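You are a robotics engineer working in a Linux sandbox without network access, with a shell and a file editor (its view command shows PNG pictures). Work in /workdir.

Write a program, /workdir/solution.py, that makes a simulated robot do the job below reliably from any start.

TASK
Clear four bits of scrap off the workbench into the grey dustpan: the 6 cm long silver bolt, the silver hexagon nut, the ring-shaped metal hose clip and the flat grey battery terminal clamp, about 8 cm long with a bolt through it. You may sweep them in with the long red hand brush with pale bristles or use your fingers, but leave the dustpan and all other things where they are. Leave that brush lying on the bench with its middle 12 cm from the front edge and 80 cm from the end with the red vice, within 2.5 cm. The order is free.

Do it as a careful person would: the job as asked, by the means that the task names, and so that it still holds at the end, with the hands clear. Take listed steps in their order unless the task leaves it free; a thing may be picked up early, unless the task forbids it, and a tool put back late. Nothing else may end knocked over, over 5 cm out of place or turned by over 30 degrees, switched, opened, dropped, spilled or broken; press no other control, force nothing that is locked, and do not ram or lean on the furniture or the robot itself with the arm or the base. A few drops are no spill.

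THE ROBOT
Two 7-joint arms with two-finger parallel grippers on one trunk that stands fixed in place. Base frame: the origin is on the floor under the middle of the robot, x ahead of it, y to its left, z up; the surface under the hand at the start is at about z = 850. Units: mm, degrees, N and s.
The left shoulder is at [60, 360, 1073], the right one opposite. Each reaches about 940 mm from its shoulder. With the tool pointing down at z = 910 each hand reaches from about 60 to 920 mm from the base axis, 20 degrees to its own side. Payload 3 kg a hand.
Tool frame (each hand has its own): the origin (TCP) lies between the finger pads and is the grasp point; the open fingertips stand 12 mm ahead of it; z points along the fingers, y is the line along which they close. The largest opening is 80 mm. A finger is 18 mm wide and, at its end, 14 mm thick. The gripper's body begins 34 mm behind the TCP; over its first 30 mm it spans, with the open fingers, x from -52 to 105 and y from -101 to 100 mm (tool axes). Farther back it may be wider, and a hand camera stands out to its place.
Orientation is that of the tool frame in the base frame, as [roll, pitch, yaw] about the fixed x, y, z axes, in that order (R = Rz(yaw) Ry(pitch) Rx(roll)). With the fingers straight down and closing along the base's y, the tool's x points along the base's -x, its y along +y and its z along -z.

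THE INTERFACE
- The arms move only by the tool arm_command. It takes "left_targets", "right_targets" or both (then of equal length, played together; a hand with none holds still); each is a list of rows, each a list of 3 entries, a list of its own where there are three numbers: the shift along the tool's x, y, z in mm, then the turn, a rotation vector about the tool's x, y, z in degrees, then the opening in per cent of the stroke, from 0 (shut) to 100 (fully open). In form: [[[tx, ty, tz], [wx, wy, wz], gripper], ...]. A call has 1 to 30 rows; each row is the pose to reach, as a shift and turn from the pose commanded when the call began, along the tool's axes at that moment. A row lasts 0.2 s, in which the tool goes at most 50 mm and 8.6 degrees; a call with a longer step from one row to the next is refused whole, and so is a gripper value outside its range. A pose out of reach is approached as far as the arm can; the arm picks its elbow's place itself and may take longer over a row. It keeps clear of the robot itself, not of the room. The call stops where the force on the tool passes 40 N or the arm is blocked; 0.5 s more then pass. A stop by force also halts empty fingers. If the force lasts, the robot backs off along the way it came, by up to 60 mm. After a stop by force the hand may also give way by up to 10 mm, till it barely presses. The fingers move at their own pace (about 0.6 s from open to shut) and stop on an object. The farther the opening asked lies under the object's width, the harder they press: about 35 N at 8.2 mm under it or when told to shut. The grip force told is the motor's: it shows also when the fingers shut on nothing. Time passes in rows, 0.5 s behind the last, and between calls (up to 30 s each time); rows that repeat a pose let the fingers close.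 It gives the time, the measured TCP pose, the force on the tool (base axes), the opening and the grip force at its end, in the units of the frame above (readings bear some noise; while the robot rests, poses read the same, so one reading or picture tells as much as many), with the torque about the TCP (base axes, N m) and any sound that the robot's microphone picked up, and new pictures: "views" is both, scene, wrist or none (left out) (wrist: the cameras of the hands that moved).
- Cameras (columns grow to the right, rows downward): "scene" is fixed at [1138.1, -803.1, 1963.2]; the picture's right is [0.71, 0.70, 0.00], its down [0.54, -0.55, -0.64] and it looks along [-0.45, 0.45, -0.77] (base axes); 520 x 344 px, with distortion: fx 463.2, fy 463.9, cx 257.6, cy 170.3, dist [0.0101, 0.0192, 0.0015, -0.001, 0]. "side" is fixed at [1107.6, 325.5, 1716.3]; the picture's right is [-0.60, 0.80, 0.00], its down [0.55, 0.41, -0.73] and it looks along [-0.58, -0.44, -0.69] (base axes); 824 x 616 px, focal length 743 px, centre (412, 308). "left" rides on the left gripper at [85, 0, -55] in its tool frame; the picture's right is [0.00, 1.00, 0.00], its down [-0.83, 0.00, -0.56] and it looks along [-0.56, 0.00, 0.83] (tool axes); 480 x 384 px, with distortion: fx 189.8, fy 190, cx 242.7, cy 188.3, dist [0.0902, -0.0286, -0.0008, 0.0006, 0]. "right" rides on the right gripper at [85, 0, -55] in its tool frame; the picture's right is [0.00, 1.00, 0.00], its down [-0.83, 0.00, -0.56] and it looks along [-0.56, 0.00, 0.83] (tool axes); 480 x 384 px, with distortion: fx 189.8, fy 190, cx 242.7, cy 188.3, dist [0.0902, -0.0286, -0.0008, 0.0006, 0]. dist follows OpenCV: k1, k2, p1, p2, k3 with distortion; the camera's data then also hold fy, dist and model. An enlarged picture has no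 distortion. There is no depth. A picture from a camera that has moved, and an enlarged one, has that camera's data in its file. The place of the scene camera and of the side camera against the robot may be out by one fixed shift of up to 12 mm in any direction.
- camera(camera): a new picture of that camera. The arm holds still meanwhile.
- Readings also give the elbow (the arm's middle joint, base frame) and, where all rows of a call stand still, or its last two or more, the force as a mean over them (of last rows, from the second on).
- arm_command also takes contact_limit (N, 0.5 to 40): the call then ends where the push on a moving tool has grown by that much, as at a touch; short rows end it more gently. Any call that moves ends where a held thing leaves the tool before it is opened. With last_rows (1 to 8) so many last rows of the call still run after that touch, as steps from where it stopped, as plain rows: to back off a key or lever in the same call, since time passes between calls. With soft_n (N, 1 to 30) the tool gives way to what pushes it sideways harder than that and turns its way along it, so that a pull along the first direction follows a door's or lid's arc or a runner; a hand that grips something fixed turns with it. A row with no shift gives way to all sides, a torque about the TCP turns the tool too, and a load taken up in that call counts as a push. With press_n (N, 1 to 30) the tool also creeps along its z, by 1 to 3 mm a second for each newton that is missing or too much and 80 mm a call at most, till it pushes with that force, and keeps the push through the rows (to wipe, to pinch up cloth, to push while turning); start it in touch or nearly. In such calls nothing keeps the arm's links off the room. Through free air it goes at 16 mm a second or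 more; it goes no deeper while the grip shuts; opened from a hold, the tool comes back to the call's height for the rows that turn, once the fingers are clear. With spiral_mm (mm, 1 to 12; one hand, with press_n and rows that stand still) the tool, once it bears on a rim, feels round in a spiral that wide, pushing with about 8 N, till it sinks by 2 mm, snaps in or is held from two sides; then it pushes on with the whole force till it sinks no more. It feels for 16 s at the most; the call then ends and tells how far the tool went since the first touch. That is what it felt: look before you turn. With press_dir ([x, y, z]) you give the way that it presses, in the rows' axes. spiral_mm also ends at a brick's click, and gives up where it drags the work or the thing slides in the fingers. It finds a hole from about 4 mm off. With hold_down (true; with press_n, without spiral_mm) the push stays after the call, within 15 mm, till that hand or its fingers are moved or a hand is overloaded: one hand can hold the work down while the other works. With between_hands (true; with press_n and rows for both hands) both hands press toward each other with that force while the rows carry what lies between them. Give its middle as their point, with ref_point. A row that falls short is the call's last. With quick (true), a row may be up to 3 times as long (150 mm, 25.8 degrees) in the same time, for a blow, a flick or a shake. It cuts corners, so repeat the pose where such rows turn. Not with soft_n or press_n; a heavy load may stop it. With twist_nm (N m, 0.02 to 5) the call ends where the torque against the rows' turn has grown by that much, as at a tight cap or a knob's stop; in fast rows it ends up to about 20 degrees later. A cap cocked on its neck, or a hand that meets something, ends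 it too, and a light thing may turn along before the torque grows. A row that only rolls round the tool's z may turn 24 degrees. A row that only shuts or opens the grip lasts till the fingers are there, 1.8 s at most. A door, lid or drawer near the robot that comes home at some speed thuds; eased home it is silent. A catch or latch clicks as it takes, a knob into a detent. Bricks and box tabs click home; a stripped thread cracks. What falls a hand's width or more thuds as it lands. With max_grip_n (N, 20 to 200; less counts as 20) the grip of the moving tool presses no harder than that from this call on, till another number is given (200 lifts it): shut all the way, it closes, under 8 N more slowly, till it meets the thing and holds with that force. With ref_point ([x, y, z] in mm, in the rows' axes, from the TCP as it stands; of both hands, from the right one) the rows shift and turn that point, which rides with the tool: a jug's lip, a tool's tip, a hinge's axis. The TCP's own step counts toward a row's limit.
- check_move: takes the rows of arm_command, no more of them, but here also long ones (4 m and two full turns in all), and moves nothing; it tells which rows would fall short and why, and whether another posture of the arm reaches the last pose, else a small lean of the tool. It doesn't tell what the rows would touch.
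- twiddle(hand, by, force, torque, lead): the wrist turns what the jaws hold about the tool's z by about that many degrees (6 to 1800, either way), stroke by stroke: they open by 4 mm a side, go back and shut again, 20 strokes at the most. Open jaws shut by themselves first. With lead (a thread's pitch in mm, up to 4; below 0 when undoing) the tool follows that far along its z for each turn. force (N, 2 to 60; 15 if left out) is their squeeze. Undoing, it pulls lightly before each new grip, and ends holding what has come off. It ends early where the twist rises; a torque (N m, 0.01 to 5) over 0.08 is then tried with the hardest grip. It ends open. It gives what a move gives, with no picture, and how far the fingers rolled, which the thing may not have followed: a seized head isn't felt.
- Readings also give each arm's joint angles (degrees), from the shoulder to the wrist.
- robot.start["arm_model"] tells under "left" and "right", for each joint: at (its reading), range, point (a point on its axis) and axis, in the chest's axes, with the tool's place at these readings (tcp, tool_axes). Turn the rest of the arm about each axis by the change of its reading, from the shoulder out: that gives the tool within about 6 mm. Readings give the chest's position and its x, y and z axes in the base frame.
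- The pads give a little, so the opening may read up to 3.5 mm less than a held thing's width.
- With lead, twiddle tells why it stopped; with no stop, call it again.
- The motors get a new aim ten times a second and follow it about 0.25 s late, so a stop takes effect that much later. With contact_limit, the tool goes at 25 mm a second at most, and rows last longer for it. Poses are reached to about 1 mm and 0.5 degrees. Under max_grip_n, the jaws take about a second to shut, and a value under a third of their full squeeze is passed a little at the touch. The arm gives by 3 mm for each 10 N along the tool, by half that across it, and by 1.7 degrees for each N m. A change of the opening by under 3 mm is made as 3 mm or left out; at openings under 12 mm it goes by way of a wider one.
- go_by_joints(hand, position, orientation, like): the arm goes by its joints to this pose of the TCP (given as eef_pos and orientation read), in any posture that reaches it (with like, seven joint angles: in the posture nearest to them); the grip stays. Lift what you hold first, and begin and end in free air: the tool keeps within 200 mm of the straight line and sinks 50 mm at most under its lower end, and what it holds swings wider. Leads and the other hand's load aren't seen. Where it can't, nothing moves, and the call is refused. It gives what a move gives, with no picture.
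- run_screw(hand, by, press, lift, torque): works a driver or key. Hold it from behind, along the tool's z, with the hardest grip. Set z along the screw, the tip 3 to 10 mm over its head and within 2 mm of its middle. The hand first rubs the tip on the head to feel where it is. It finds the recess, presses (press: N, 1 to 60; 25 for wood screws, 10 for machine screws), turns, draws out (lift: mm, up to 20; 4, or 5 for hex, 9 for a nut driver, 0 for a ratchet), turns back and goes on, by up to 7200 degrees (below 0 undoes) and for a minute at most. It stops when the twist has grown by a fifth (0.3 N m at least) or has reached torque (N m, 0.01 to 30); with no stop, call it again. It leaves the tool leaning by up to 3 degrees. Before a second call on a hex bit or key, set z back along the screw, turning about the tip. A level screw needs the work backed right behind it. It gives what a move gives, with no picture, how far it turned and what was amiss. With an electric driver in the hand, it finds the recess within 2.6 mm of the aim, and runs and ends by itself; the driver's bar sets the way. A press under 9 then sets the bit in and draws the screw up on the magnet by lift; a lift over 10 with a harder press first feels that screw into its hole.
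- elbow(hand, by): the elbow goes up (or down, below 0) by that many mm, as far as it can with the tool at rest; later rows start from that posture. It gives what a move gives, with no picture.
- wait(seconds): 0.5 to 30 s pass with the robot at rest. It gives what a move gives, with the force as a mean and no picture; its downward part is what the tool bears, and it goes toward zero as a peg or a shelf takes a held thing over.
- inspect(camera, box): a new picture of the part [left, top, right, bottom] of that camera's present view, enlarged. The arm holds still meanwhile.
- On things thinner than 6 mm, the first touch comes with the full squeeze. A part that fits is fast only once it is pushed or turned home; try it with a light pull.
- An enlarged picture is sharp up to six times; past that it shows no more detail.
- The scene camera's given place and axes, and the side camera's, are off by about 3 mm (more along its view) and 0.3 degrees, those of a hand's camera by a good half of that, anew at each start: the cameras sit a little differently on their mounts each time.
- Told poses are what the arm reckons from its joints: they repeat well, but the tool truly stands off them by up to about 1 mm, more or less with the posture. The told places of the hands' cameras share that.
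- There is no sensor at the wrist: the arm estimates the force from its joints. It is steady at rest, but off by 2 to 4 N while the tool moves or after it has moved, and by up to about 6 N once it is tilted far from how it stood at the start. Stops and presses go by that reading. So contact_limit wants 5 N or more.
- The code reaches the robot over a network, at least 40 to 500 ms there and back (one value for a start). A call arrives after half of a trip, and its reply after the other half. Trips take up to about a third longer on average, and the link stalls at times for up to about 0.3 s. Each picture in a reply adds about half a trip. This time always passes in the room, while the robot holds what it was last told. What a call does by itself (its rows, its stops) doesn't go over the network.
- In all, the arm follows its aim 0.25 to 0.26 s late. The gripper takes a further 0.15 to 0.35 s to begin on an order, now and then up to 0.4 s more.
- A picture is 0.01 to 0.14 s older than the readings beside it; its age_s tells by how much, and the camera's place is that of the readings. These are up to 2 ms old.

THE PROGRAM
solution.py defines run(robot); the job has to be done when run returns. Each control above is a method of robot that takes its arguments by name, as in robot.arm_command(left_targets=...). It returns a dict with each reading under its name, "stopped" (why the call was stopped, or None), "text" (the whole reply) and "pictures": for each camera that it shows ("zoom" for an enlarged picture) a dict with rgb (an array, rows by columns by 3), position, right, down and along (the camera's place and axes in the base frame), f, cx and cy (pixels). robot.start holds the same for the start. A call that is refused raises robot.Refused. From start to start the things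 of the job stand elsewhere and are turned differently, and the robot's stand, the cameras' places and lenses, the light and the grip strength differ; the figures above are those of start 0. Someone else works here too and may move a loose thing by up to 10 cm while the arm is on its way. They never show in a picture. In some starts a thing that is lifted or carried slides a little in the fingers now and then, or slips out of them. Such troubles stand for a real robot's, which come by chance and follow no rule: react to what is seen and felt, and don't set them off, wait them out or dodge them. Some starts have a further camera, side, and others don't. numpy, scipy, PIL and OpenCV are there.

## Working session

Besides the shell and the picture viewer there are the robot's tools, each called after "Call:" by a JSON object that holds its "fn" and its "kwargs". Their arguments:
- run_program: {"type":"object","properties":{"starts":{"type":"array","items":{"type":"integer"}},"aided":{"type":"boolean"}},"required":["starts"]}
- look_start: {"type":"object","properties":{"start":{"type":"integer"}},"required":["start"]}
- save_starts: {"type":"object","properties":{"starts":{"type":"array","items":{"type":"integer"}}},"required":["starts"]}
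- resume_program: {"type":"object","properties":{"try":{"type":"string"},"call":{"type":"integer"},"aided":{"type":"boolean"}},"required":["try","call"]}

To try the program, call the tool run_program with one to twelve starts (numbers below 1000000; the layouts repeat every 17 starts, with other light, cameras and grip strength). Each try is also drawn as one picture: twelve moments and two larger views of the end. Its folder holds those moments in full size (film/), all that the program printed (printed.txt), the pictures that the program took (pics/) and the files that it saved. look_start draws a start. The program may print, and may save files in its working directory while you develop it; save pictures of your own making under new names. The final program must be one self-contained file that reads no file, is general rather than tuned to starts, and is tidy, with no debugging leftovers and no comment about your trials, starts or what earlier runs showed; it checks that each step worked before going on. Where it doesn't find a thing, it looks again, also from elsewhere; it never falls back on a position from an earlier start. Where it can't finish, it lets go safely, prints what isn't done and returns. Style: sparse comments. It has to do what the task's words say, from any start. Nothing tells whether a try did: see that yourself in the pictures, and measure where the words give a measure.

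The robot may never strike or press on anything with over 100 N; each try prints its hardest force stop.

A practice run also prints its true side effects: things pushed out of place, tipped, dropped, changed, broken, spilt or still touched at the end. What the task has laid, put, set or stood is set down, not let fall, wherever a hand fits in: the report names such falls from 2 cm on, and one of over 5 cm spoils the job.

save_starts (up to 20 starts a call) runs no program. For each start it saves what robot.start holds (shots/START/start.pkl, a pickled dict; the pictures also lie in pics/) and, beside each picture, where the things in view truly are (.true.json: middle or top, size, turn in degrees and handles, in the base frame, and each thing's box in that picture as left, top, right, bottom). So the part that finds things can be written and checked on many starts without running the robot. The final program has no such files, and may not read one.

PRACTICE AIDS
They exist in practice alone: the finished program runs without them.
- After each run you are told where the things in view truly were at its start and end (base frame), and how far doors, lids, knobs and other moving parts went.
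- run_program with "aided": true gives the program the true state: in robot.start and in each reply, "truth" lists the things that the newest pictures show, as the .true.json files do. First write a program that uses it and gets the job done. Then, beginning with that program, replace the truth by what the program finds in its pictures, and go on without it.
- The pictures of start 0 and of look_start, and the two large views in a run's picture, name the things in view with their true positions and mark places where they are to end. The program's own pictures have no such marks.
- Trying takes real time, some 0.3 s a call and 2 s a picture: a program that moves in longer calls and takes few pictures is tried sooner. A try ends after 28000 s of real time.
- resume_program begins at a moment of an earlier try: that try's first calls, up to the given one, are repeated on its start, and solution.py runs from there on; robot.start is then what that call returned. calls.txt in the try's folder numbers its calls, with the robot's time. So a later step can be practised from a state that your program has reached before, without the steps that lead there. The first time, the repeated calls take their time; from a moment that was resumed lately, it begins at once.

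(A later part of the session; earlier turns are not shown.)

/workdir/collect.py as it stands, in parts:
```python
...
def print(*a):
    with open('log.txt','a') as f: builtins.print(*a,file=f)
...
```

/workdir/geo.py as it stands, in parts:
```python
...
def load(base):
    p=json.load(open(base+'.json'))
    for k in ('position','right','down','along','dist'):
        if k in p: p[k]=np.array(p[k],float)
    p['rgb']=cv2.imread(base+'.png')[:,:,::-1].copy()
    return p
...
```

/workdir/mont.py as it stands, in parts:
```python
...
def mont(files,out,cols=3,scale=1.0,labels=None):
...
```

Call:
{"fn": "run_program", "kwargs": {"starts": [17,18,19,20,21,22,23,24,25,26,27,28], "aided": true}}

```text
start 17: the program ran to its end; ended at 47 s after 32 calls; force stops 0; side effects: none; picture: runs/007_start17/film.png
truly, at the start (base frame, mm): bolt middle [562.0, -74.0, 859.0], turned 37.0 degrees; dustpan top [628.0, -447.0, 855.0], turned 89.0 degrees; nut middle [625.0, -57.0, 854.0], turned 137.0 degrees; hose clip middle [681.0, -177.0, 856.0], turned -139.0 degrees; battery terminal clamp middle [832.0, -358.0, 859.0], turned -98.0 degrees; hand brush middle [514.0, 218.0, 889.0], turned -90.0 degrees; workbench top top [980.0, -120.0, 850.0], turned -90.0 degrees; dustpan middle [627.0, -485.0, 882.0], turned 89.0 degrees; cover bolt middle [770.0, 86.0, 884.0], turned -90.0 degrees; small washer middle [774.0, 210.0, 853.0], turned -90.0 degrees
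truly, at the end (base frame, mm): bolt middle [562.0, -74.0, 859.0], turned 37.0 degrees; dustpan top [628.0, -447.0, 855.0], turned 89.0 degrees; nut middle [625.0, -57.0, 854.0], turned 137.0 degrees; hose clip middle [681.0, -177.0, 856.0], turned -139.0 degrees; battery terminal clamp middle [832.0, -358.0, 859.0], turned -98.0 degrees; hand brush middle [514.0, 218.0, 889.0], turned -90.0 degrees; workbench top top [980.0, -120.0, 850.0], turned -90.0 degrees; cover bolt middle [803.0, -34.0, 884.0], turned -90.0 degrees; plastic tag middle [780.0, 15.0, 851.0], turned -90.0 degrees; cover bolt middle [770.0, 86.0, 884.0], turned -90.0 degrees; plastic tag middle [781.0, -219.0, 851.0], turned -90.0 degrees; pressure plate middle [886.0, -161.0, 894.0], turned -90.0 degrees; flywheel middle [891.0, 54.0, 875.0], turned -90.0 degrees; cardboard sheet middle [925.0, -37.0, 855.0], turned -90.0 degrees; small washer middle [774.0, 210.0, 853.0], turned -90.0 degrees; cover bolt middle [859.0, 175.0, 884.0], turned -90.0 degrees
truly, parts that move: vice jaw slides from 0 (shut) to 80 (open) mm: 0 at the start, 0 to 0 on the way, 0 at the end; vice screw bar turns from 0 (shut) to 200 (open) degrees: 0 at the start, 0 to 0 on the way, 0 at the end; parts scale tare button slides from 0 (shut) to 2 (open) mm: -0 at the start, -0 to -0 on the way, -0 at the end; purple battery pack release button slides from 0 (shut) to 3 (open) mm: -0 at the start, -0 to -0 on the way, -0 at the end; black card end turns from 0 (shut) to 150 (open) degrees: 0 at the start, 0 to 0 on the way, 0 at the end; round cream release button slides from 0 (shut) to 4 (open) mm: -0 at the start, -0 to -0 on the way, -0 at the end; terminal clamp bolt turns from 0 (shut) to 720 (open) degrees: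 -0 at the start, -0 to -0 on the way, -0 at the end; spare purple pack release button slides from 0 (shut) to 3 (open) mm: -0 at the start, -0 to -0 on the way, -0 at the end

start 18: the program ran to its end; ended at 47 s after 32 calls; force stops 0; side effects: none; picture: runs/007_start18/film.png
truly, at the start (base frame, mm): bolt middle [457.0, 79.0, 859.0], turned -8.0 degrees; dustpan top [541.0, -421.0, 855.0], turned 98.0 degrees; nut middle [477.0, -68.0, 854.0], turned -171.0 degrees; hose clip middle [656.0, 135.0, 856.0], turned -149.0 degrees; battery terminal clamp middle [782.0, -358.0, 859.0], turned -98.0 degrees; hand brush middle [527.0, 242.0, 889.0], turned -90.0 degrees; cover bolt middle [720.0, 86.0, 884.0], turned -90.0 degrees; plastic tag middle [731.0, -219.0, 851.0], turned -90.0 degrees; dustpan middle [546.0, -458.0, 882.0], turned 98.0 degrees; small washer middle [724.0, 210.0, 853.0], turned -90.0 degrees; round cream release button middle [824.0, -336.0, 900.0], slid to -0.0 (shut 0.0, open 4.0); terminal clamp bolt middle [781.0, -338.0, 861.0], turned to -0.0 degrees (shut 0.0, open 720.0); red box flap middle [777.0, -340.0, 851.0], turned -90.0 degrees; pressure plate middle [836.0, -161.0, 894.0], turned -90.0 degrees; black card end middle [765.0, 218.0, 853.0], turned to 0.0 degrees (shut 0.0, open 150.0); cover bolt middle [809.0, 175.0, 884.0], turned -90.0 degrees
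truly, at the end (base frame, mm): bolt middle [457.0, 79.0, 859.0], turned -8.0 degrees; dustpan top [541.0, -421.0, 855.0], turned 98.0 degrees; nut middle [477.0, -68.0, 854.0], turned -171.0 degrees; hose clip middle [656.0, 135.0, 856.0], turned -149.0 degrees; battery terminal clamp middle [782.0, -358.0, 859.0], turned -98.0 degrees; hand brush middle [527.0, 242.0, 889.0], turned -90.0 degrees; cover bolt middle [753.0, -34.0, 884.0], turned -90.0 degrees; plastic tag middle [730.0, 15.0, 851.0], turned -90.0 degrees; cover bolt middle [720.0, 86.0, 884.0], turned -90.0 degrees; plastic tag middle [731.0, -219.0, 851.0], turned -90.0 degrees; pressure plate middle [836.0, -161.0, 894.0], turned -90.0 degrees; vice jaw middle [420.0, 760.0, 920.0], slid to 0.0 (shut 0.0, open 80.0); dustpan middle [546.0, -458.0, 882.0], turned 98.0 degrees; small washer middle [724.0, 210.0, 853.0], turned -90.0 degrees; flywheel middle [841.0, 54.0, 875.0], turned -90.0 degrees; vice screw bar middle [345.0, 760.0, 896.0], turned to 0.0 degrees (shut 0.0, open 200.0)
truly, parts that move: round cream release button slides from 0 (shut) to 4 (open) mm: -0 at the start, -0 to -0 on the way, -0 at the end; terminal clamp bolt turns from 0 (shut) to 720 (open) degrees: -0 at the start, -0 to -0 on the way, -0 at the end; black card end turns from 0 (shut) to 150 (open) degrees: 0 at the start, 0 to 0 on the way, 0 at the end; purple battery pack release button slides from 0 (shut) to 3 (open) mm: -0 at the start, -0 to -0 on the way, -0 at the end; vice jaw slides from 0 (shut) to 80 (open) mm: 0 at the start, 0 to 0 on the way, 0 at the end; vice screw bar turns from 0 (shut) to 200 (open) degrees: 0 at the start, 0 to 0 on the way, 0 at the end; parts scale tare button slides from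 0 (shut) to 2 (open) mm: -0 at the start, -0 to -0 on the way, -0 at the end; spare purple pack release button slides from 0 (shut) to 3 (open) mm: -0 at the start, -0 to -0 on the way, -0 at the end

start 19: the program ran to its end; ended at 44 s after 32 calls; force stops 0; side effects: none; picture: runs/007_start19/film.png
truly, at the start (base frame, mm): bolt middle [557.0, -57.0, 859.0], turned -166.0 degrees; dustpan top [540.0, -250.0, 855.0], turned 90.0 degrees; nut middle [619.0, -58.0, 854.0], turned 46.0 degrees; hose clip middle [510.0, 103.0, 856.0], turned 82.0 degrees; battery terminal clamp middle [782.0, -308.0, 859.0], turned -98.0 degrees; hand brush middle [593.0, 300.0, 889.0], turned -90.0 degrees; cover bolt middle [720.0, 136.0, 884.0], turned -90.0 degrees; cover bolt middle [809.0, 225.0, 884.0], turned -90.0 degrees; small washer middle [724.0, 260.0, 853.0], turned -90.0 degrees; dustpan middle [540.0, -288.0, 882.0], turned 90.0 degrees; black card end middle [765.0, 268.0, 853.0], turned to 0.0 degrees (shut 0.0, open 150.0); cover bolt middle [753.0, 16.0, 884.0], turned -90.0 degrees; purple battery pack release button middle [823.0, 316.0, 895.0], slid to -0.0 (shut 0.0, open 3.0); plastic tag middle [730.0, 65.0, 851.0], turned -90.0 degrees; flywheel middle [841.0, 104.0, 875.0], turned -90.0 degrees; flattened wiper sleeve middle [831.0, 266.0, 853.0], turned -90.0 degrees
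truly, at the end (base frame, mm): bolt middle [557.0, -57.0, 859.0], turned -166.0 degrees; dustpan top [540.0, -250.0, 855.0], turned 90.0 degrees; nut middle [619.0, -58.0, 854.0], turned 46.0 degrees; hose clip middle [510.0, 103.0, 856.0], turned 82.0 degrees; battery terminal clamp middle [782.0, -308.0, 859.0], turned -98.0 degrees; hand brush middle [593.0, 300.0, 889.0], turned -90.0 degrees; cover bolt middle [753.0, 16.0, 884.0], turned -90.0 degrees; plastic tag middle [731.0, -169.0, 851.0], turned -90.0 degrees; plastic tag middle [730.0, 65.0, 851.0], turned -90.0 degrees; pressure plate middle [836.0, -111.0, 894.0], turned -90.0 degrees; cover bolt middle [720.0, 136.0, 884.0], turned -90.0 degrees; dustpan middle [540.0, -288.0, 882.0], turned 90.0 degrees; cardboard sheet middle [875.0, 13.0, 855.0], turned -90.0 degrees; flywheel middle [841.0, 104.0, 875.0], turned -90.0 degrees; terminal clamp bolt middle [781.0, -288.0, 861.0], turned to -0.0 degrees (shut 0.0, open 720.0); red box flap middle [777.0, -290.0, 851.0], turned -90.0 degrees
truly, parts that move: black card end turns from 0 (shut) to 150 (open) degrees: 0 at the start, 0 to 0 on the way, 0 at the end; purple battery pack release button slides from 0 (shut) to 3 (open) mm: -0 at the start, -0 to -0 on the way, -0 at the end; vice jaw slides from 0 (shut) to 80 (open) mm: 0 at the start, 0 to 0 on the way, 0 at the end; parts scale tare button slides from 0 (shut) to 2 (open) mm: -0 at the start, -0 to -0 on the way, -0 at the end; vice screw bar turns from 0 (shut) to 200 (open) degrees: 0 at the start, 0 to 0 on the way, 0 at the end; spare purple pack release button slides from 0 (shut) to 3 (open) mm: -0 at the start, -0 to -0 on the way, -0 at the end; black card end turns from 0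 (shut) to 150 (open) degrees: 0 at the start, 0 to 0 on the way, 0 at the end; black card end turns from 0 (shut) to 150 (open) degrees: 0 at the start, 0 to 0 on the way, 0 at the end

start 20: the program ran to its end; ended at 41 s after 32 calls; force stops 0; side effects: none; picture: runs/007_start20/film.png
truly, at the start (base frame, mm): bolt middle [621.0, -10.0, 859.0], turned -81.0 degrees; dustpan top [510.0, -300.0, 855.0], turned -90.0 degrees; nut middle [372.0, -27.0, 854.0], turned 64.0 degrees; hose clip middle [423.0, 148.0, 856.0], turned 33.0 degrees; battery terminal clamp middle [732.0, -308.0, 859.0], turned -98.0 degrees; hand brush middle [505.0, 312.0, 889.0], turned -90.0 degrees; workbench top top [880.0, -70.0, 850.0], turned -90.0 degrees; dustpan middle [510.0, -262.0, 882.0], turned -90.0 degrees; plastic tag middle [681.0, -169.0, 851.0], turned -90.0 degrees; cover bolt middle [670.0, 136.0, 884.0], turned -90.0 degrees; terminal clamp bolt middle [731.0, -288.0, 861.0], turned to -0.0 degrees (shut 0.0, open 720.0); cover bolt middle [703.0, 16.0, 884.0], turned -90.0 degrees; round cream release button middle [774.0, -286.0, 900.0], slid to -0.0 (shut 0.0, open 4.0); red box flap middle [727.0, -290.0, 851.0], turned -90.0 degrees; pressure plate middle [786.0, -111.0, 894.0], turned -90.0 degrees; small washer middle [674.0, 260.0, 853.0], turned -90.0 degrees
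truly, at the end (base frame, mm): bolt middle [621.0, -10.0, 859.0], turned -81.0 degrees; dustpan top [510.0, -300.0, 855.0], turned -90.0 degrees; nut middle [372.0, -27.0, 854.0], turned 64.0 degrees; hose clip middle [423.0, 148.0, 856.0], turned 33.0 degrees; battery terminal clamp middle [732.0, -308.0, 859.0], turned -98.0 degrees; hand brush middle [505.0, 312.0, 889.0], turned -90.0 degrees; workbench top top [880.0, -70.0, 850.0], turned -90.0 degrees; dustpan middle [510.0, -262.0, 882.0], turned -90.0 degrees; plastic tag middle [680.0, 65.0, 851.0], turned -90.0 degrees; cover bolt middle [703.0, 16.0, 884.0], turned -90.0 degrees; cover bolt middle [670.0, 136.0, 884.0], turned -90.0 degrees; plastic tag middle [681.0, -169.0, 851.0], turned -90.0 degrees; parts scale tare button middle [689.0, 520.0, 869.0], slid to -0.0 (shut 0.0, open 2.0); vice jaw middle [370.0, 810.0, 920.0], slid to 0.0 (shut 0.0, open 80.0); pressure plate middle [786.0, -111.0, 894.0], turned -90.0 degrees; small washer middle [674.0, 260.0, 853.0], turned -90.0 degrees
truly, parts that move: terminal clamp bolt turns from 0 (shut) to 720 (open) degrees: -0 at the start, -0 to -0 on the way, -0 at the end; round cream release button slides from 0 (shut) to 4 (open) mm: -0 at the start, -0 to -0 on the way, -0 at the end; spare purple pack release button slides from 0 (shut) to 3 (open) mm: -0 at the start, -0 to -0 on the way, -0 at the end; purple battery pack release button slides from 0 (shut) to 3 (open) mm: -0 at the start, -0 to -0 on the way, -0 at the end; black card end turns from 0 (shut) to 150 (open) degrees: 0 at the start, 0 to 0 on the way, 0 at the end; parts scale tare button slides from 0 (shut) to 2 (open) mm: -0 at the start, -0 to -0 on the way, -0 at the end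; vice jaw slides from 0 (shut) to 80 (open) mm: 0 at the start, 0 to 0 on the way, 0 at the end; vice screw bar turns from 0 (shut) to 200 (open) degrees: 0 at the start, 0 to 0 on the way, 0 at the end

start 21: the program ran to its end; ended at 49 s after 32 calls; force stops 0; side effects: none; picture: runs/007_start21/film.png
truly, at the start (base frame, mm): bolt middle [446.0, 122.0, 859.0], turned -10.0 degrees; dustpan top [560.0, -250.0, 855.0], turned -90.0 degrees; nut middle [584.0, 47.0, 854.0], turned 158.0 degrees; hose clip middle [532.0, 120.0, 856.0], turned 13.0 degrees; battery terminal clamp middle [782.0, -258.0, 859.0], turned -98.0 degrees; hand brush middle [472.0, 347.0, 889.0], turned -90.0 degrees; workbench top top [930.0, -20.0, 850.0], turned -90.0 degrees; cover bolt middle [720.0, 186.0, 884.0], turned -90.0 degrees; dustpan middle [560.0, -212.0, 882.0], turned -90.0 degrees; small washer middle [724.0, 310.0, 853.0], turned -90.0 degrees; cover bolt middle [809.0, 275.0, 884.0], turned -90.0 degrees; round cream release button middle [824.0, -236.0, 900.0], slid to -0.0 (shut 0.0, open 4.0); black card end middle [765.0, 318.0, 853.0], turned to 0.0 degrees (shut 0.0, open 150.0); purple battery pack release button middle [823.0, 366.0, 895.0], slid to -0.0 (shut 0.0, open 3.0); terminal clamp bolt middle [781.0, -238.0, 861.0], turned to -0.0 degrees (shut 0.0, open 720.0); red box flap middle [777.0, -240.0, 851.0], turned -90.0 degrees
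truly, at the end (base frame, mm): bolt middle [446.0, 122.0, 859.0], turned -10.0 degrees; dustpan top [560.0, -250.0, 855.0], turned -90.0 degrees; nut middle [584.0, 47.0, 854.0], turned 158.0 degrees; hose clip middle [532.0, 120.0, 856.0], turned 13.0 degrees; battery terminal clamp middle [782.0, -258.0, 859.0], turned -98.0 degrees; hand brush middle [472.0, 347.0, 889.0], turned -90.0 degrees; workbench top top [930.0, -20.0, 850.0], turned -90.0 degrees; cover bolt middle [753.0, 66.0, 884.0], turned -90.0 degrees; plastic tag middle [730.0, 115.0, 851.0], turned -90.0 degrees; cover bolt middle [720.0, 186.0, 884.0], turned -90.0 degrees; plastic tag middle [731.0, -119.0, 851.0], turned -90.0 degrees; pressure plate middle [836.0, -61.0, 894.0], turned -90.0 degrees; flywheel middle [841.0, 154.0, 875.0], turned -90.0 degrees; cardboard sheet middle [875.0, 63.0, 855.0], turned -90.0 degrees; dustpan middle [560.0, -212.0, 882.0], turned -90.0 degrees; small washer middle [724.0, 310.0, 853.0], turned -90.0 degrees
truly, parts that move: round cream release button slides from 0 (shut) to 4 (open) mm: -0 at the start, -0 to -0 on the way, -0 at the end; black card end turns from 0 (shut) to 150 (open) degrees: 0 at the start, 0 to 0 on the way, 0 at the end; purple battery pack release button slides from 0 (shut) to 3 (open) mm: -0 at the start, -0 to -0 on the way, -0 at the end; terminal clamp bolt turns from 0 (shut) to 720 (open) degrees: -0 at the start, -0 to -0 on the way, -0 at the end; parts scale tare button slides from 0 (shut) to 2 (open) mm: -0 at the start, -0 to -0 on the way, -0 at the end; vice jaw slides from 0 (shut) to 80 (open) mm: 0 at the start, 0 to 0 on the way, 0 at the end; vice screw bar turns from 0 (shut) to 200 (open) degrees: 0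 at the start, 0 to 0 on the way, 0 at the end; spare purple pack release button slides from 0 (shut) to 3 (open) mm: -0 at the start, -0 to -0 on the way, -0 at the end

start 22: the program ran to its end; ended at 41 s after 32 calls; force stops 0; side effects: none; picture: runs/007_start22/film.png
truly, at the start (base frame, mm): bolt middle [512.0, 28.0, 859.0], turned 82.0 degrees; dustpan top [560.0, -350.0, 855.0], turned -90.0 degrees; nut middle [606.0, -66.0, 854.0], turned 148.0 degrees; hose clip middle [655.0, 31.0, 856.0], turned -44.0 degrees; battery terminal clamp middle [782.0, -358.0, 859.0], turned -98.0 degrees; hand brush middle [483.0, 224.0, 889.0], turned -90.0 degrees; workbench top top [930.0, -120.0, 850.0], turned -90.0 degrees; cover bolt middle [720.0, 86.0, 884.0], turned -90.0 degrees; dustpan middle [560.0, -312.0, 882.0], turned -90.0 degrees; small washer middle [724.0, 210.0, 853.0], turned -90.0 degrees; cover bolt middle [809.0, 175.0, 884.0], turned -90.0 degrees; black card end middle [765.0, 218.0, 853.0], turned to 0.0 degrees (shut 0.0, open 150.0); purple battery pack release button middle [823.0, 266.0, 895.0], slid to -0.0 (shut 0.0, open 3.0); plastic tag middle [731.0, -219.0, 851.0], turned -90.0 degrees; plastic tag middle [730.0, 15.0, 851.0], turned -90.0 degrees; flattened wiper sleeve middle [830.0, 216.0, 853.0], turned -90.0 degrees
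truly, at the end (base frame, mm): bolt middle [512.0, 28.0, 859.0], turned 82.0 degrees; dustpan top [560.0, -350.0, 855.0], turned -90.0 degrees; nut middle [606.0, -66.0, 854.0], turned 148.0 degrees; hose clip middle [655.0, 31.0, 856.0], turned -44.0 degrees; battery terminal clamp middle [782.0, -358.0, 859.0], turned -98.0 degrees; hand brush middle [483.0, 224.0, 889.0], turned -90.0 degrees; workbench top top [930.0, -120.0, 850.0], turned -90.0 degrees; cover bolt middle [753.0, -34.0, 884.0], turned -90.0 degrees; plastic tag middle [730.0, 15.0, 851.0], turned -90.0 degrees; cover bolt middle [720.0, 86.0, 884.0], turned -90.0 degrees; plastic tag middle [731.0, -219.0, 851.0], turned -90.0 degrees; pressure plate middle [836.0, -161.0, 894.0], turned -90.0 degrees; flywheel middle [841.0, 54.0, 875.0], turned -90.0 degrees; cardboard sheet middle [875.0, -37.0, 855.0], turned -90.0 degrees; dustpan middle [560.0, -312.0, 882.0], turned -90.0 degrees; small washer middle [724.0, 210.0, 853.0], turned -90.0 degrees
truly, parts that move: black card end turns from 0 (shut) to 150 (open) degrees: 0 at the start, 0 to 0 on the way, 0 at the end; purple battery pack release button slides from 0 (shut) to 3 (open) mm: -0 at the start, -0 to -0 on the way, -0 at the end; vice jaw slides from 0 (shut) to 80 (open) mm: 0 at the start, 0 to 0 on the way, 0 at the end; vice screw bar turns from 0 (shut) to 200 (open) degrees: 0 at the start, 0 to 0 on the way, 0 at the end; parts scale tare button slides from 0 (shut) to 2 (open) mm: -0 at the start, -0 to -0 on the way, -0 at the end; spare purple pack release button slides from 0 (shut) to 3 (open) mm: -0 at the start, -0 to -0 on the way, -0 at the end; round cream release button slides from 0 (shut) to 4 (open) mm: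 -0 at the start, -0 to -0 on the way, -0 at the end; terminal clamp bolt turns from 0 (shut) to 720 (open) degrees: -0 at the start, -0 to -0 on the way, -0 at the end

start 23: the program ran to its end; ended at 42 s after 32 calls; force stops 0; side effects: none; picture: runs/007_start23/film.png
truly, at the start (base frame, mm): bolt middle [491.0, 2.0, 859.0], turned -160.0 degrees; dustpan top [510.0, -250.0, 855.0], turned -90.0 degrees; nut middle [431.0, -12.0, 854.0], turned 32.0 degrees; hose clip middle [462.0, 105.0, 856.0], turned -40.0 degrees; battery terminal clamp middle [732.0, -258.0, 859.0], turned -98.0 degrees; hand brush middle [581.0, 337.0, 889.0], turned -90.0 degrees; cover bolt middle [670.0, 186.0, 884.0], turned -90.0 degrees; small washer middle [674.0, 310.0, 853.0], turned -90.0 degrees; round cream release button middle [774.0, -236.0, 900.0], slid to -0.0 (shut 0.0, open 4.0); cover bolt middle [759.0, 275.0, 884.0], turned -90.0 degrees; cover bolt middle [703.0, 66.0, 884.0], turned -90.0 degrees; black card end middle [715.0, 318.0, 853.0], turned to 0.0 degrees (shut 0.0, open 150.0); dustpan middle [510.0, -212.0, 882.0], turned -90.0 degrees; plastic tag middle [680.0, 115.0, 851.0], turned -90.0 degrees; plastic tag middle [681.0, -119.0, 851.0], turned -90.0 degrees; terminal clamp bolt middle [731.0, -238.0, 861.0], turned to -0.0 degrees (shut 0.0, open 720.0)
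truly, at the end (base frame, mm): bolt middle [491.0, 2.0, 859.0], turned -160.0 degrees; dustpan top [510.0, -250.0, 855.0], turned -90.0 degrees; nut middle [431.0, -12.0, 854.0], turned 32.0 degrees; hose clip middle [462.0, 105.0, 856.0], turned -40.0 degrees; battery terminal clamp middle [732.0, -258.0, 859.0], turned -98.0 degrees; hand brush middle [581.0, 337.0, 889.0], turned -90.0 degrees; dustpan middle [510.0, -212.0, 882.0], turned -90.0 degrees; cover bolt middle [703.0, 66.0, 884.0], turned -90.0 degrees; plastic tag middle [681.0, -119.0, 851.0], turned -90.0 degrees; plastic tag middle [680.0, 115.0, 851.0], turned -90.0 degrees; cover bolt middle [670.0, 186.0, 884.0], turned -90.0 degrees; pressure plate middle [786.0, -61.0, 894.0], turned -90.0 degrees; terminal clamp bolt middle [731.0, -238.0, 861.0], turned to -0.0 degrees (shut 0.0, open 720.0); red box flap middle [727.0, -240.0, 851.0], turned -90.0 degrees; flywheel middle [791.0, 154.0, 875.0], turned -90.0 degrees; parts scale tare button middle [689.0, 570.0, 869.0], slid to -0.0 (shut 0.0, open 2.0)
truly, parts that move: round cream release button slides from 0 (shut) to 4 (open) mm: -0 at the start, -0 to -0 on the way, -0 at the end; black card end turns from 0 (shut) to 150 (open) degrees: 0 at the start, 0 to 0 on the way, 0 at the end; terminal clamp bolt turns from 0 (shut) to 720 (open) degrees: -0 at the start, -0 to -0 on the way, -0 at the end; purple battery pack release button slides from 0 (shut) to 3 (open) mm: -0 at the start, -0 to -0 on the way, -0 at the end; spare purple pack release button slides from 0 (shut) to 3 (open) mm: -0 at the start, -0 to -0 on the way, -0 at the end; parts scale tare button slides from 0 (shut) to 2 (open) mm: -0 at the start, -0 to -0 on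 the way, -0 at the end; vice jaw slides from 0 (shut) to 80 (open) mm: 0 at the start, 0 to 0 on the way, 0 at the end; vice screw bar turns from 0 (shut) to 200 (open) degrees: 0 at the start, 0 to 0 on the way, 0 at the end

start 24: the program ran to its end; ended at 47 s after 32 calls; force stops 0; side effects: none; picture: runs/007_start24/film.png
truly, at the start (base frame, mm): bolt middle [548.0, -38.0, 859.0], turned 117.0 degrees; dustpan top [521.0, -344.0, 855.0], turned 100.0 degrees; nut middle [500.0, 11.0, 854.0], turned -90.0 degrees; hose clip middle [640.0, 158.0, 856.0], turned 85.0 degrees; battery terminal clamp middle [782.0, -308.0, 859.0], turned -98.0 degrees; hand brush middle [483.0, 304.0, 889.0], turned -90.0 degrees; workbench top top [930.0, -70.0, 850.0], turned -90.0 degrees; cover bolt middle [720.0, 136.0, 884.0], turned -90.0 degrees; cover bolt middle [809.0, 225.0, 884.0], turned -90.0 degrees; small washer middle [724.0, 260.0, 853.0], turned -90.0 degrees; black card end middle [765.0, 268.0, 853.0], turned to 0.0 degrees (shut 0.0, open 150.0); purple battery pack release button middle [823.0, 316.0, 895.0], slid to -0.0 (shut 0.0, open 3.0); dustpan middle [527.0, -381.0, 882.0], turned 100.0 degrees; cover bolt middle [753.0, 16.0, 884.0], turned -90.0 degrees; plastic tag middle [730.0, 65.0, 851.0], turned -90.0 degrees; flywheel middle [841.0, 104.0, 875.0], turned -90.0 degrees
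truly, at the end (base frame, mm): bolt middle [548.0, -38.0, 859.0], turned 117.0 degrees; dustpan top [521.0, -344.0, 855.0], turned 100.0 degrees; nut middle [500.0, 11.0, 854.0], turned -90.0 degrees; hose clip middle [640.0, 158.0, 856.0], turned 85.0 degrees; battery terminal clamp middle [782.0, -308.0, 859.0], turned -98.0 degrees; hand brush middle [483.0, 304.0, 889.0], turned -90.0 degrees; plastic tag middle [730.0, 65.0, 851.0], turned -90.0 degrees; cover bolt middle [753.0, 16.0, 884.0], turned -90.0 degrees; cover bolt middle [720.0, 136.0, 884.0], turned -90.0 degrees; plastic tag middle [731.0, -169.0, 851.0], turned -90.0 degrees; small washer middle [724.0, 260.0, 853.0], turned -90.0 degrees; pressure plate middle [836.0, -111.0, 894.0], turned -90.0 degrees; flywheel middle [841.0, 104.0, 875.0], turned -90.0 degrees; dustpan middle [527.0, -381.0, 882.0], turned 100.0 degrees; cover bolt middle [809.0, 225.0, 884.0], turned -90.0 degrees; black card end middle [765.0, 268.0, 853.0], turned to 0.0 degrees (shut 0.0, open 150.0)
truly, parts that move: black card end turns from 0 (shut) to 150 (open) degrees: 0 at the start, 0 to 0 on the way, 0 at the end; purple battery pack release button slides from 0 (shut) to 3 (open) mm: -0 at the start, -0 to -0 on the way, -0 at the end; vice jaw slides from 0 (shut) to 80 (open) mm: 0 at the start, 0 to 0 on the way, 0 at the end; parts scale tare button slides from 0 (shut) to 2 (open) mm: -0 at the start, -0 to -0 on the way, -0 at the end; vice screw bar turns from 0 (shut) to 200 (open) degrees: 0 at the start, 0 to 0 on the way, 0 at the end; spare purple pack release button slides from 0 (shut) to 3 (open) mm: -0 at the start, -0 to -0 on the way, -0 at the end; round cream release button slides from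 0 (shut) to 4 (open) mm: -0 at the start, -0 to -0 on the way, -0 at the end; terminal clamp bolt turns from 0 (shut) to 720 (open) degrees: -0 at the start, -0 to -0 on the way, -0 at the end

start 25: the program ran to its end; ended at 45 s after 32 calls; force stops 0; side effects: none; picture: runs/007_start25/film.png
truly, at the start (base frame, mm): bolt middle [535.0, 69.0, 859.0], turned -134.0 degrees; dustpan top [563.0, -212.0, 855.0], turned 90.0 degrees; nut middle [551.0, 147.0, 854.0], turned 173.0 degrees; hose clip middle [570.0, -27.0, 856.0], turned 65.0 degrees; battery terminal clamp middle [782.0, -258.0, 859.0], turned -98.0 degrees; hand brush middle [638.0, 351.0, 889.0], turned -90.0 degrees; workbench top top [930.0, -20.0, 850.0], turned -90.0 degrees; dustpan middle [563.0, -250.0, 882.0], turned 90.0 degrees; round cream release button middle [824.0, -236.0, 900.0], slid to -0.0 (shut 0.0, open 4.0); terminal clamp bolt middle [781.0, -238.0, 861.0], turned to -0.0 degrees (shut 0.0, open 720.0); cover bolt middle [720.0, 186.0, 884.0], turned -90.0 degrees; red box flap middle [777.0, -240.0, 851.0], turned -90.0 degrees; plastic tag middle [731.0, -119.0, 851.0], turned -90.0 degrees; small washer middle [724.0, 310.0, 853.0], turned -90.0 degrees; dusty battery pack middle [875.0, -226.0, 884.0], turned -85.0 degrees; black card end middle [765.0, 318.0, 853.0], turned to 0.0 degrees (shut 0.0, open 150.0)
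truly, at the end (base frame, mm): bolt middle [535.0, 69.0, 859.0], turned -134.0 degrees; dustpan top [563.0, -212.0, 855.0], turned 90.0 degrees; nut middle [551.0, 147.0, 854.0], turned 173.0 degrees; hose clip middle [570.0, -27.0, 856.0], turned 65.0 degrees; battery terminal clamp middle [782.0, -258.0, 859.0], turned -98.0 degrees; hand brush middle [638.0, 351.0, 889.0], turned -90.0 degrees; workbench top top [930.0, -20.0, 850.0], turned -90.0 degrees; cover bolt middle [720.0, 186.0, 884.0], turned -90.0 degrees; plastic tag middle [730.0, 115.0, 851.0], turned -90.0 degrees; cover bolt middle [753.0, 66.0, 884.0], turned -90.0 degrees; small washer middle [724.0, 310.0, 853.0], turned -90.0 degrees; black card end middle [765.0, 318.0, 853.0], turned to 0.0 degrees (shut 0.0, open 150.0); cover bolt middle [809.0, 275.0, 884.0], turned -90.0 degrees; flywheel middle [841.0, 154.0, 875.0], turned -90.0 degrees; plastic tag middle [731.0, -119.0, 851.0], turned -90.0 degrees; flattened wiper sleeve middle [830.0, 316.0, 853.0], turned -90.0 degrees
truly, parts that move: round cream release button slides from 0 (shut) to 4 (open) mm: -0 at the start, -0 to -0 on the way, -0 at the end; terminal clamp bolt turns from 0 (shut) to 720 (open) degrees: -0 at the start, -0 to -0 on the way, -0 at the end; black card end turns from 0 (shut) to 150 (open) degrees: 0 at the start, 0 to 0 on the way, 0 at the end; purple battery pack release button slides from 0 (shut) to 3 (open) mm: -0 at the start, -0 to -0 on the way, -0 at the end; spare purple pack release button slides from 0 (shut) to 3 (open) mm: -0 at the start, -0 to -0 on the way, -0 at the end; parts scale tare button slides from 0 (shut) to 2 (open) mm: -0 at the start, -0 to -0 on the way, -0 at the end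; vice jaw slides from 0 (shut) to 80 (open) mm: 0 at the start, 0 to 0 on the way, 0 at the end; vice screw bar turns from 0 (shut) to 200 (open) degrees: 0 at the start, 0 to 0 on the way, 0 at the end

start 26: the program ran to its end; ended at 51 s after 33 calls; force stops 0; side effects: none; picture: runs/007_start26/film.png
truly, at the start (base frame, mm): bolt middle [615.0, 187.0, 859.0], turned -170.0 degrees; dustpan top [588.0, -336.0, 855.0], turned -79.0 degrees; nut middle [705.0, 200.0, 854.0], turned -120.0 degrees; hose clip middle [482.0, 92.0, 856.0], turned 149.0 degrees; battery terminal clamp middle [832.0, -258.0, 859.0], turned -98.0 degrees; hand brush middle [641.0, 383.0, 889.0], turned -90.0 degrees; workbench top top [980.0, -20.0, 850.0], turned -90.0 degrees; dustpan middle [581.0, -298.0, 882.0], turned -79.0 degrees; small washer middle [774.0, 310.0, 853.0], turned -90.0 degrees; cover bolt middle [770.0, 186.0, 884.0], turned -90.0 degrees; plastic tag middle [781.0, -119.0, 851.0], turned -90.0 degrees; round cream release button middle [874.0, -236.0, 900.0], slid to -0.0 (shut 0.0, open 4.0); terminal clamp bolt middle [831.0, -238.0, 861.0], turned to -0.0 degrees (shut 0.0, open 720.0); red box flap middle [827.0, -240.0, 851.0], turned -90.0 degrees; black card end middle [815.0, 318.0, 853.0], turned to 0.0 degrees (shut 0.0, open 150.0); cover bolt middle [859.0, 275.0, 884.0], turned -90.0 degrees
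truly, at the end (base frame, mm): bolt middle [615.0, 187.0, 859.0], turned -170.0 degrees; dustpan top [588.0, -336.0, 855.0], turned -79.0 degrees; nut middle [705.0, 200.0, 854.0], turned -120.0 degrees; hose clip middle [482.0, 92.0, 856.0], turned 149.0 degrees; battery terminal clamp middle [832.0, -258.0, 859.0], turned -98.0 degrees; hand brush middle [641.0, 383.0, 889.0], turned -90.0 degrees; workbench top top [980.0, -20.0, 850.0], turned -90.0 degrees; cover bolt middle [770.0, 186.0, 884.0], turned -90.0 degrees; plastic tag middle [780.0, 115.0, 851.0], turned -90.0 degrees; small washer middle [774.0, 310.0, 853.0], turned -90.0 degrees; cover bolt middle [803.0, 66.0, 884.0], turned -90.0 degrees; cover bolt middle [859.0, 275.0, 884.0], turned -90.0 degrees; black card end middle [815.0, 318.0, 853.0], turned to 0.0 degrees (shut 0.0, open 150.0); flywheel middle [891.0, 154.0, 875.0], turned -90.0 degrees; flattened wiper sleeve middle [881.0, 316.0, 853.0], turned -90.0 degrees; purple battery pack release button middle [873.0, 366.0, 895.0], slid to -0.0 (shut 0.0, open 3.0)
truly, parts that move: round cream release button slides from 0 (shut) to 4 (open) mm: -0 at the start, -0 to -0 on the way, -0 at the end; terminal clamp bolt turns from 0 (shut) to 720 (open) degrees: -0 at the start, -0 to -0 on the way, -0 at the end; black card end turns from 0 (shut) to 150 (open) degrees: 0 at the start, 0 to 0 on the way, 0 at the end; purple battery pack release button slides from 0 (shut) to 3 (open) mm: -0 at the start, -0 to -0 on the way, -0 at the end; parts scale tare button slides from 0 (shut) to 2 (open) mm: -0 at the start, -0 to -0 on the way, -0 at the end; vice jaw slides from 0 (shut) to 80 (open) mm: 0 at the start, 0 to 0 on the way, 0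 at the end; vice screw bar turns from 0 (shut) to 200 (open) degrees: 0 at the start, 0 to 0 on the way, 0 at the end; spare purple pack release button slides from 0 (shut) to 3 (open) mm: -0 at the start, -0 to -0 on the way, -0 at the end

start 27: the program ran to its end; ended at 52 s after 32 calls; force stops 0; side effects: none; picture: runs/007_start27/film.png
truly, at the start (base frame, mm): bolt middle [465.0, -13.0, 859.0], turned -97.0 degrees; dustpan top [518.0, -411.0, 855.0], turned 96.0 degrees; nut middle [589.0, -58.0, 854.0], turned 141.0 degrees; hose clip middle [639.0, 65.0, 856.0], turned -31.0 degrees; battery terminal clamp middle [782.0, -358.0, 859.0], turned -98.0 degrees; hand brush middle [509.0, 246.0, 889.0], turned -90.0 degrees; workbench top top [930.0, -120.0, 850.0], turned -90.0 degrees; cover bolt middle [720.0, 86.0, 884.0], turned -90.0 degrees; small washer middle [724.0, 210.0, 853.0], turned -90.0 degrees; cover bolt middle [809.0, 175.0, 884.0], turned -90.0 degrees; purple battery pack release button middle [823.0, 266.0, 895.0], slid to -0.0 (shut 0.0, open 3.0); black card end middle [765.0, 218.0, 853.0], turned to 0.0 degrees (shut 0.0, open 150.0); dustpan middle [522.0, -449.0, 882.0], turned 96.0 degrees; plastic tag middle [731.0, -219.0, 851.0], turned -90.0 degrees; flattened wiper sleeve middle [830.0, 216.0, 853.0], turned -90.0 degrees; round cream release button middle [824.0, -336.0, 900.0], slid to -0.0 (shut 0.0, open 4.0)
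truly, at the end (base frame, mm): bolt middle [465.0, -13.0, 859.0], turned -97.0 degrees; dustpan top [518.0, -411.0, 855.0], turned 96.0 degrees; nut middle [589.0, -58.0, 854.0], turned 141.0 degrees; hose clip middle [639.0, 65.0, 856.0], turned -31.0 degrees; battery terminal clamp middle [782.0, -358.0, 859.0], turned -98.0 degrees; hand brush middle [509.0, 246.0, 889.0], turned -90.0 degrees; workbench top top [930.0, -120.0, 850.0], turned -90.0 degrees; cover bolt middle [753.0, -34.0, 884.0], turned -90.0 degrees; plastic tag middle [730.0, 15.0, 851.0], turned -90.0 degrees; cover bolt middle [720.0, 86.0, 884.0], turned -90.0 degrees; plastic tag middle [731.0, -219.0, 851.0], turned -90.0 degrees; pressure plate middle [836.0, -161.0, 894.0], turned -90.0 degrees; flywheel middle [841.0, 54.0, 875.0], turned -90.0 degrees; cardboard sheet middle [875.0, -37.0, 855.0], turned -90.0 degrees; small washer middle [724.0, 210.0, 853.0], turned -90.0 degrees; cover bolt middle [809.0, 175.0, 884.0], turned -90.0 degrees
truly, parts that move: purple battery pack release button slides from 0 (shut) to 3 (open) mm: -0 at the start, -0 to -0 on the way, -0 at the end; black card end turns from 0 (shut) to 150 (open) degrees: 0 at the start, 0 to 0 on the way, 0 at the end; round cream release button slides from 0 (shut) to 4 (open) mm: -0 at the start, -0 to -0 on the way, -0 at the end; vice jaw slides from 0 (shut) to 80 (open) mm: 0 at the start, 0 to 0 on the way, 0 at the end; vice screw bar turns from 0 (shut) to 200 (open) degrees: 0 at the start, 0 to 0 on the way, 0 at the end; parts scale tare button slides from 0 (shut) to 2 (open) mm: -0 at the start, -0 to -0 on the way, -0 at the end; spare purple pack release button slides from 0 (shut) to 3 (open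) mm: -0 at the start, -0 to -0 on the way, -0 at the end; terminal clamp bolt turns from 0 (shut) to 720 (open) degrees: -0 at the start, -0 to -0 on the way, -0 at the end

start 28: the program ran to its end; ended at 43 s after 32 calls; force stops 0; side effects: none; picture: runs/007_start28/film.png
truly, at the start (base frame, mm): bolt middle [453.0, -47.0, 859.0], turned -39.0 degrees; dustpan top [494.0, -373.0, 855.0], turned -88.0 degrees; nut middle [527.0, 76.0, 854.0], turned -102.0 degrees; hose clip middle [540.0, -20.0, 856.0], turned 84.0 degrees; battery terminal clamp middle [732.0, -308.0, 859.0], turned -98.0 degrees; hand brush middle [608.0, 271.0, 889.0], turned -90.0 degrees; workbench top top [880.0, -70.0, 850.0], turned -90.0 degrees; dustpan middle [493.0, -335.0, 882.0], turned -88.0 degrees; purple battery pack release button middle [773.0, 316.0, 895.0], slid to -0.0 (shut 0.0, open 3.0); cover bolt middle [759.0, 225.0, 884.0], turned -90.0 degrees; cover bolt middle [670.0, 136.0, 884.0], turned -90.0 degrees; small washer middle [674.0, 260.0, 853.0], turned -90.0 degrees; black card end middle [715.0, 268.0, 853.0], turned to 0.0 degrees (shut 0.0, open 150.0); purple battery pack middle [819.0, 306.0, 878.0], turned -102.0 degrees; flattened wiper sleeve middle [781.0, 266.0, 853.0], turned -90.0 degrees; round cream release button middle [774.0, -286.0, 900.0], slid to -0.0 (shut 0.0, open 4.0)
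truly, at the end (base frame, mm): bolt middle [453.0, -47.0, 859.0], turned -39.0 degrees; dustpan top [494.0, -373.0, 855.0], turned -88.0 degrees; nut middle [527.0, 76.0, 854.0], turned -102.0 degrees; hose clip middle [540.0, -20.0, 856.0], turned 84.0 degrees; battery terminal clamp middle [732.0, -308.0, 859.0], turned -98.0 degrees; hand brush middle [608.0, 271.0, 889.0], turned -90.0 degrees; workbench top top [880.0, -70.0, 850.0], turned -90.0 degrees; cover bolt middle [670.0, 136.0, 884.0], turned -90.0 degrees; plastic tag middle [680.0, 65.0, 851.0], turned -90.0 degrees; cover bolt middle [703.0, 16.0, 884.0], turned -90.0 degrees; small washer middle [674.0, 260.0, 853.0], turned -90.0 degrees; flywheel middle [791.0, 104.0, 875.0], turned -90.0 degrees; cover bolt middle [759.0, 225.0, 884.0], turned -90.0 degrees; black card end middle [715.0, 268.0, 853.0], turned to 0.0 degrees (shut 0.0, open 150.0); plastic tag middle [681.0, -169.0, 851.0], turned -90.0 degrees; pressure plate middle [786.0, -111.0, 894.0], turned -90.0 degrees
truly, parts that move: purple battery pack release button slides from 0 (shut) to 3 (open) mm: -0 at the start, -0 to -0 on the way, -0 at the end; black card end turns from 0 (shut) to 150 (open) degrees: 0 at the start, 0 to 0 on the way, 0 at the end; round cream release button slides from 0 (shut) to 4 (open) mm: -0 at the start, -0 to -0 on the way, -0 at the end; spare purple pack release button slides from 0 (shut) to 3 (open) mm: -0 at the start, -0 to -0 on the way, -0 at the end; parts scale tare button slides from 0 (shut) to 2 (open) mm: -0 at the start, -0 to -0 on the way, -0 at the end; vice jaw slides from 0 (shut) to 80 (open) mm: 0 at the start, 0 to 0 on the way, 0 at the end; terminal clamp bolt turns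 from 0 (shut) to 720 (open) degrees: -0 at the start, -0 to -0 on the way, -0 at the end
```

```bash
cd /workdir
cat > ds.py <<'E'
import pickle,glob
def data(pat='runs/007_start*'):
    return {d.split('start')[-1]:pickle.load(open(d+'/data.pkl','rb')) for d in sorted(glob.glob(pat))}
E
python3 -c "
from ds import *; from mont import mont
D=data()
d=D['18']; mont([p['rgb'][:,:,::-1] for p in d],'/tmp/a.png',6,.62,[p['tag'] for p in d])
print([(p['tag'],round(p['f'])) for p in d])
mont([p['rgb'][:,:,::-1][60:330,90:390] for t in ('close nut','close hose clip','close bolt','close battery terminal clamp') for s in D for p in D[s] if p['tag']==t],'/tmp/b.png',12,.5,[s for t in range(4) for s in D])
"
```

```text
[('bench', 190), ('end', 190), ('endz', 600), ('brush', 190), ('strip', 190), ('tile', 546), ('tile', 672), ('strip', 190), ('tile', 546), ('tile', 668), ('strip', 190), ('tile', 543), ('tile', 673), ('pan', 190), ('panz', 374), ('scene', 330), ('back', 571), ('back', 571), ('back', 571), ('close battery terminal clamp', 625), ('close bolt', 657), ('close hose clip', 520), ('close nut', 631)]
```

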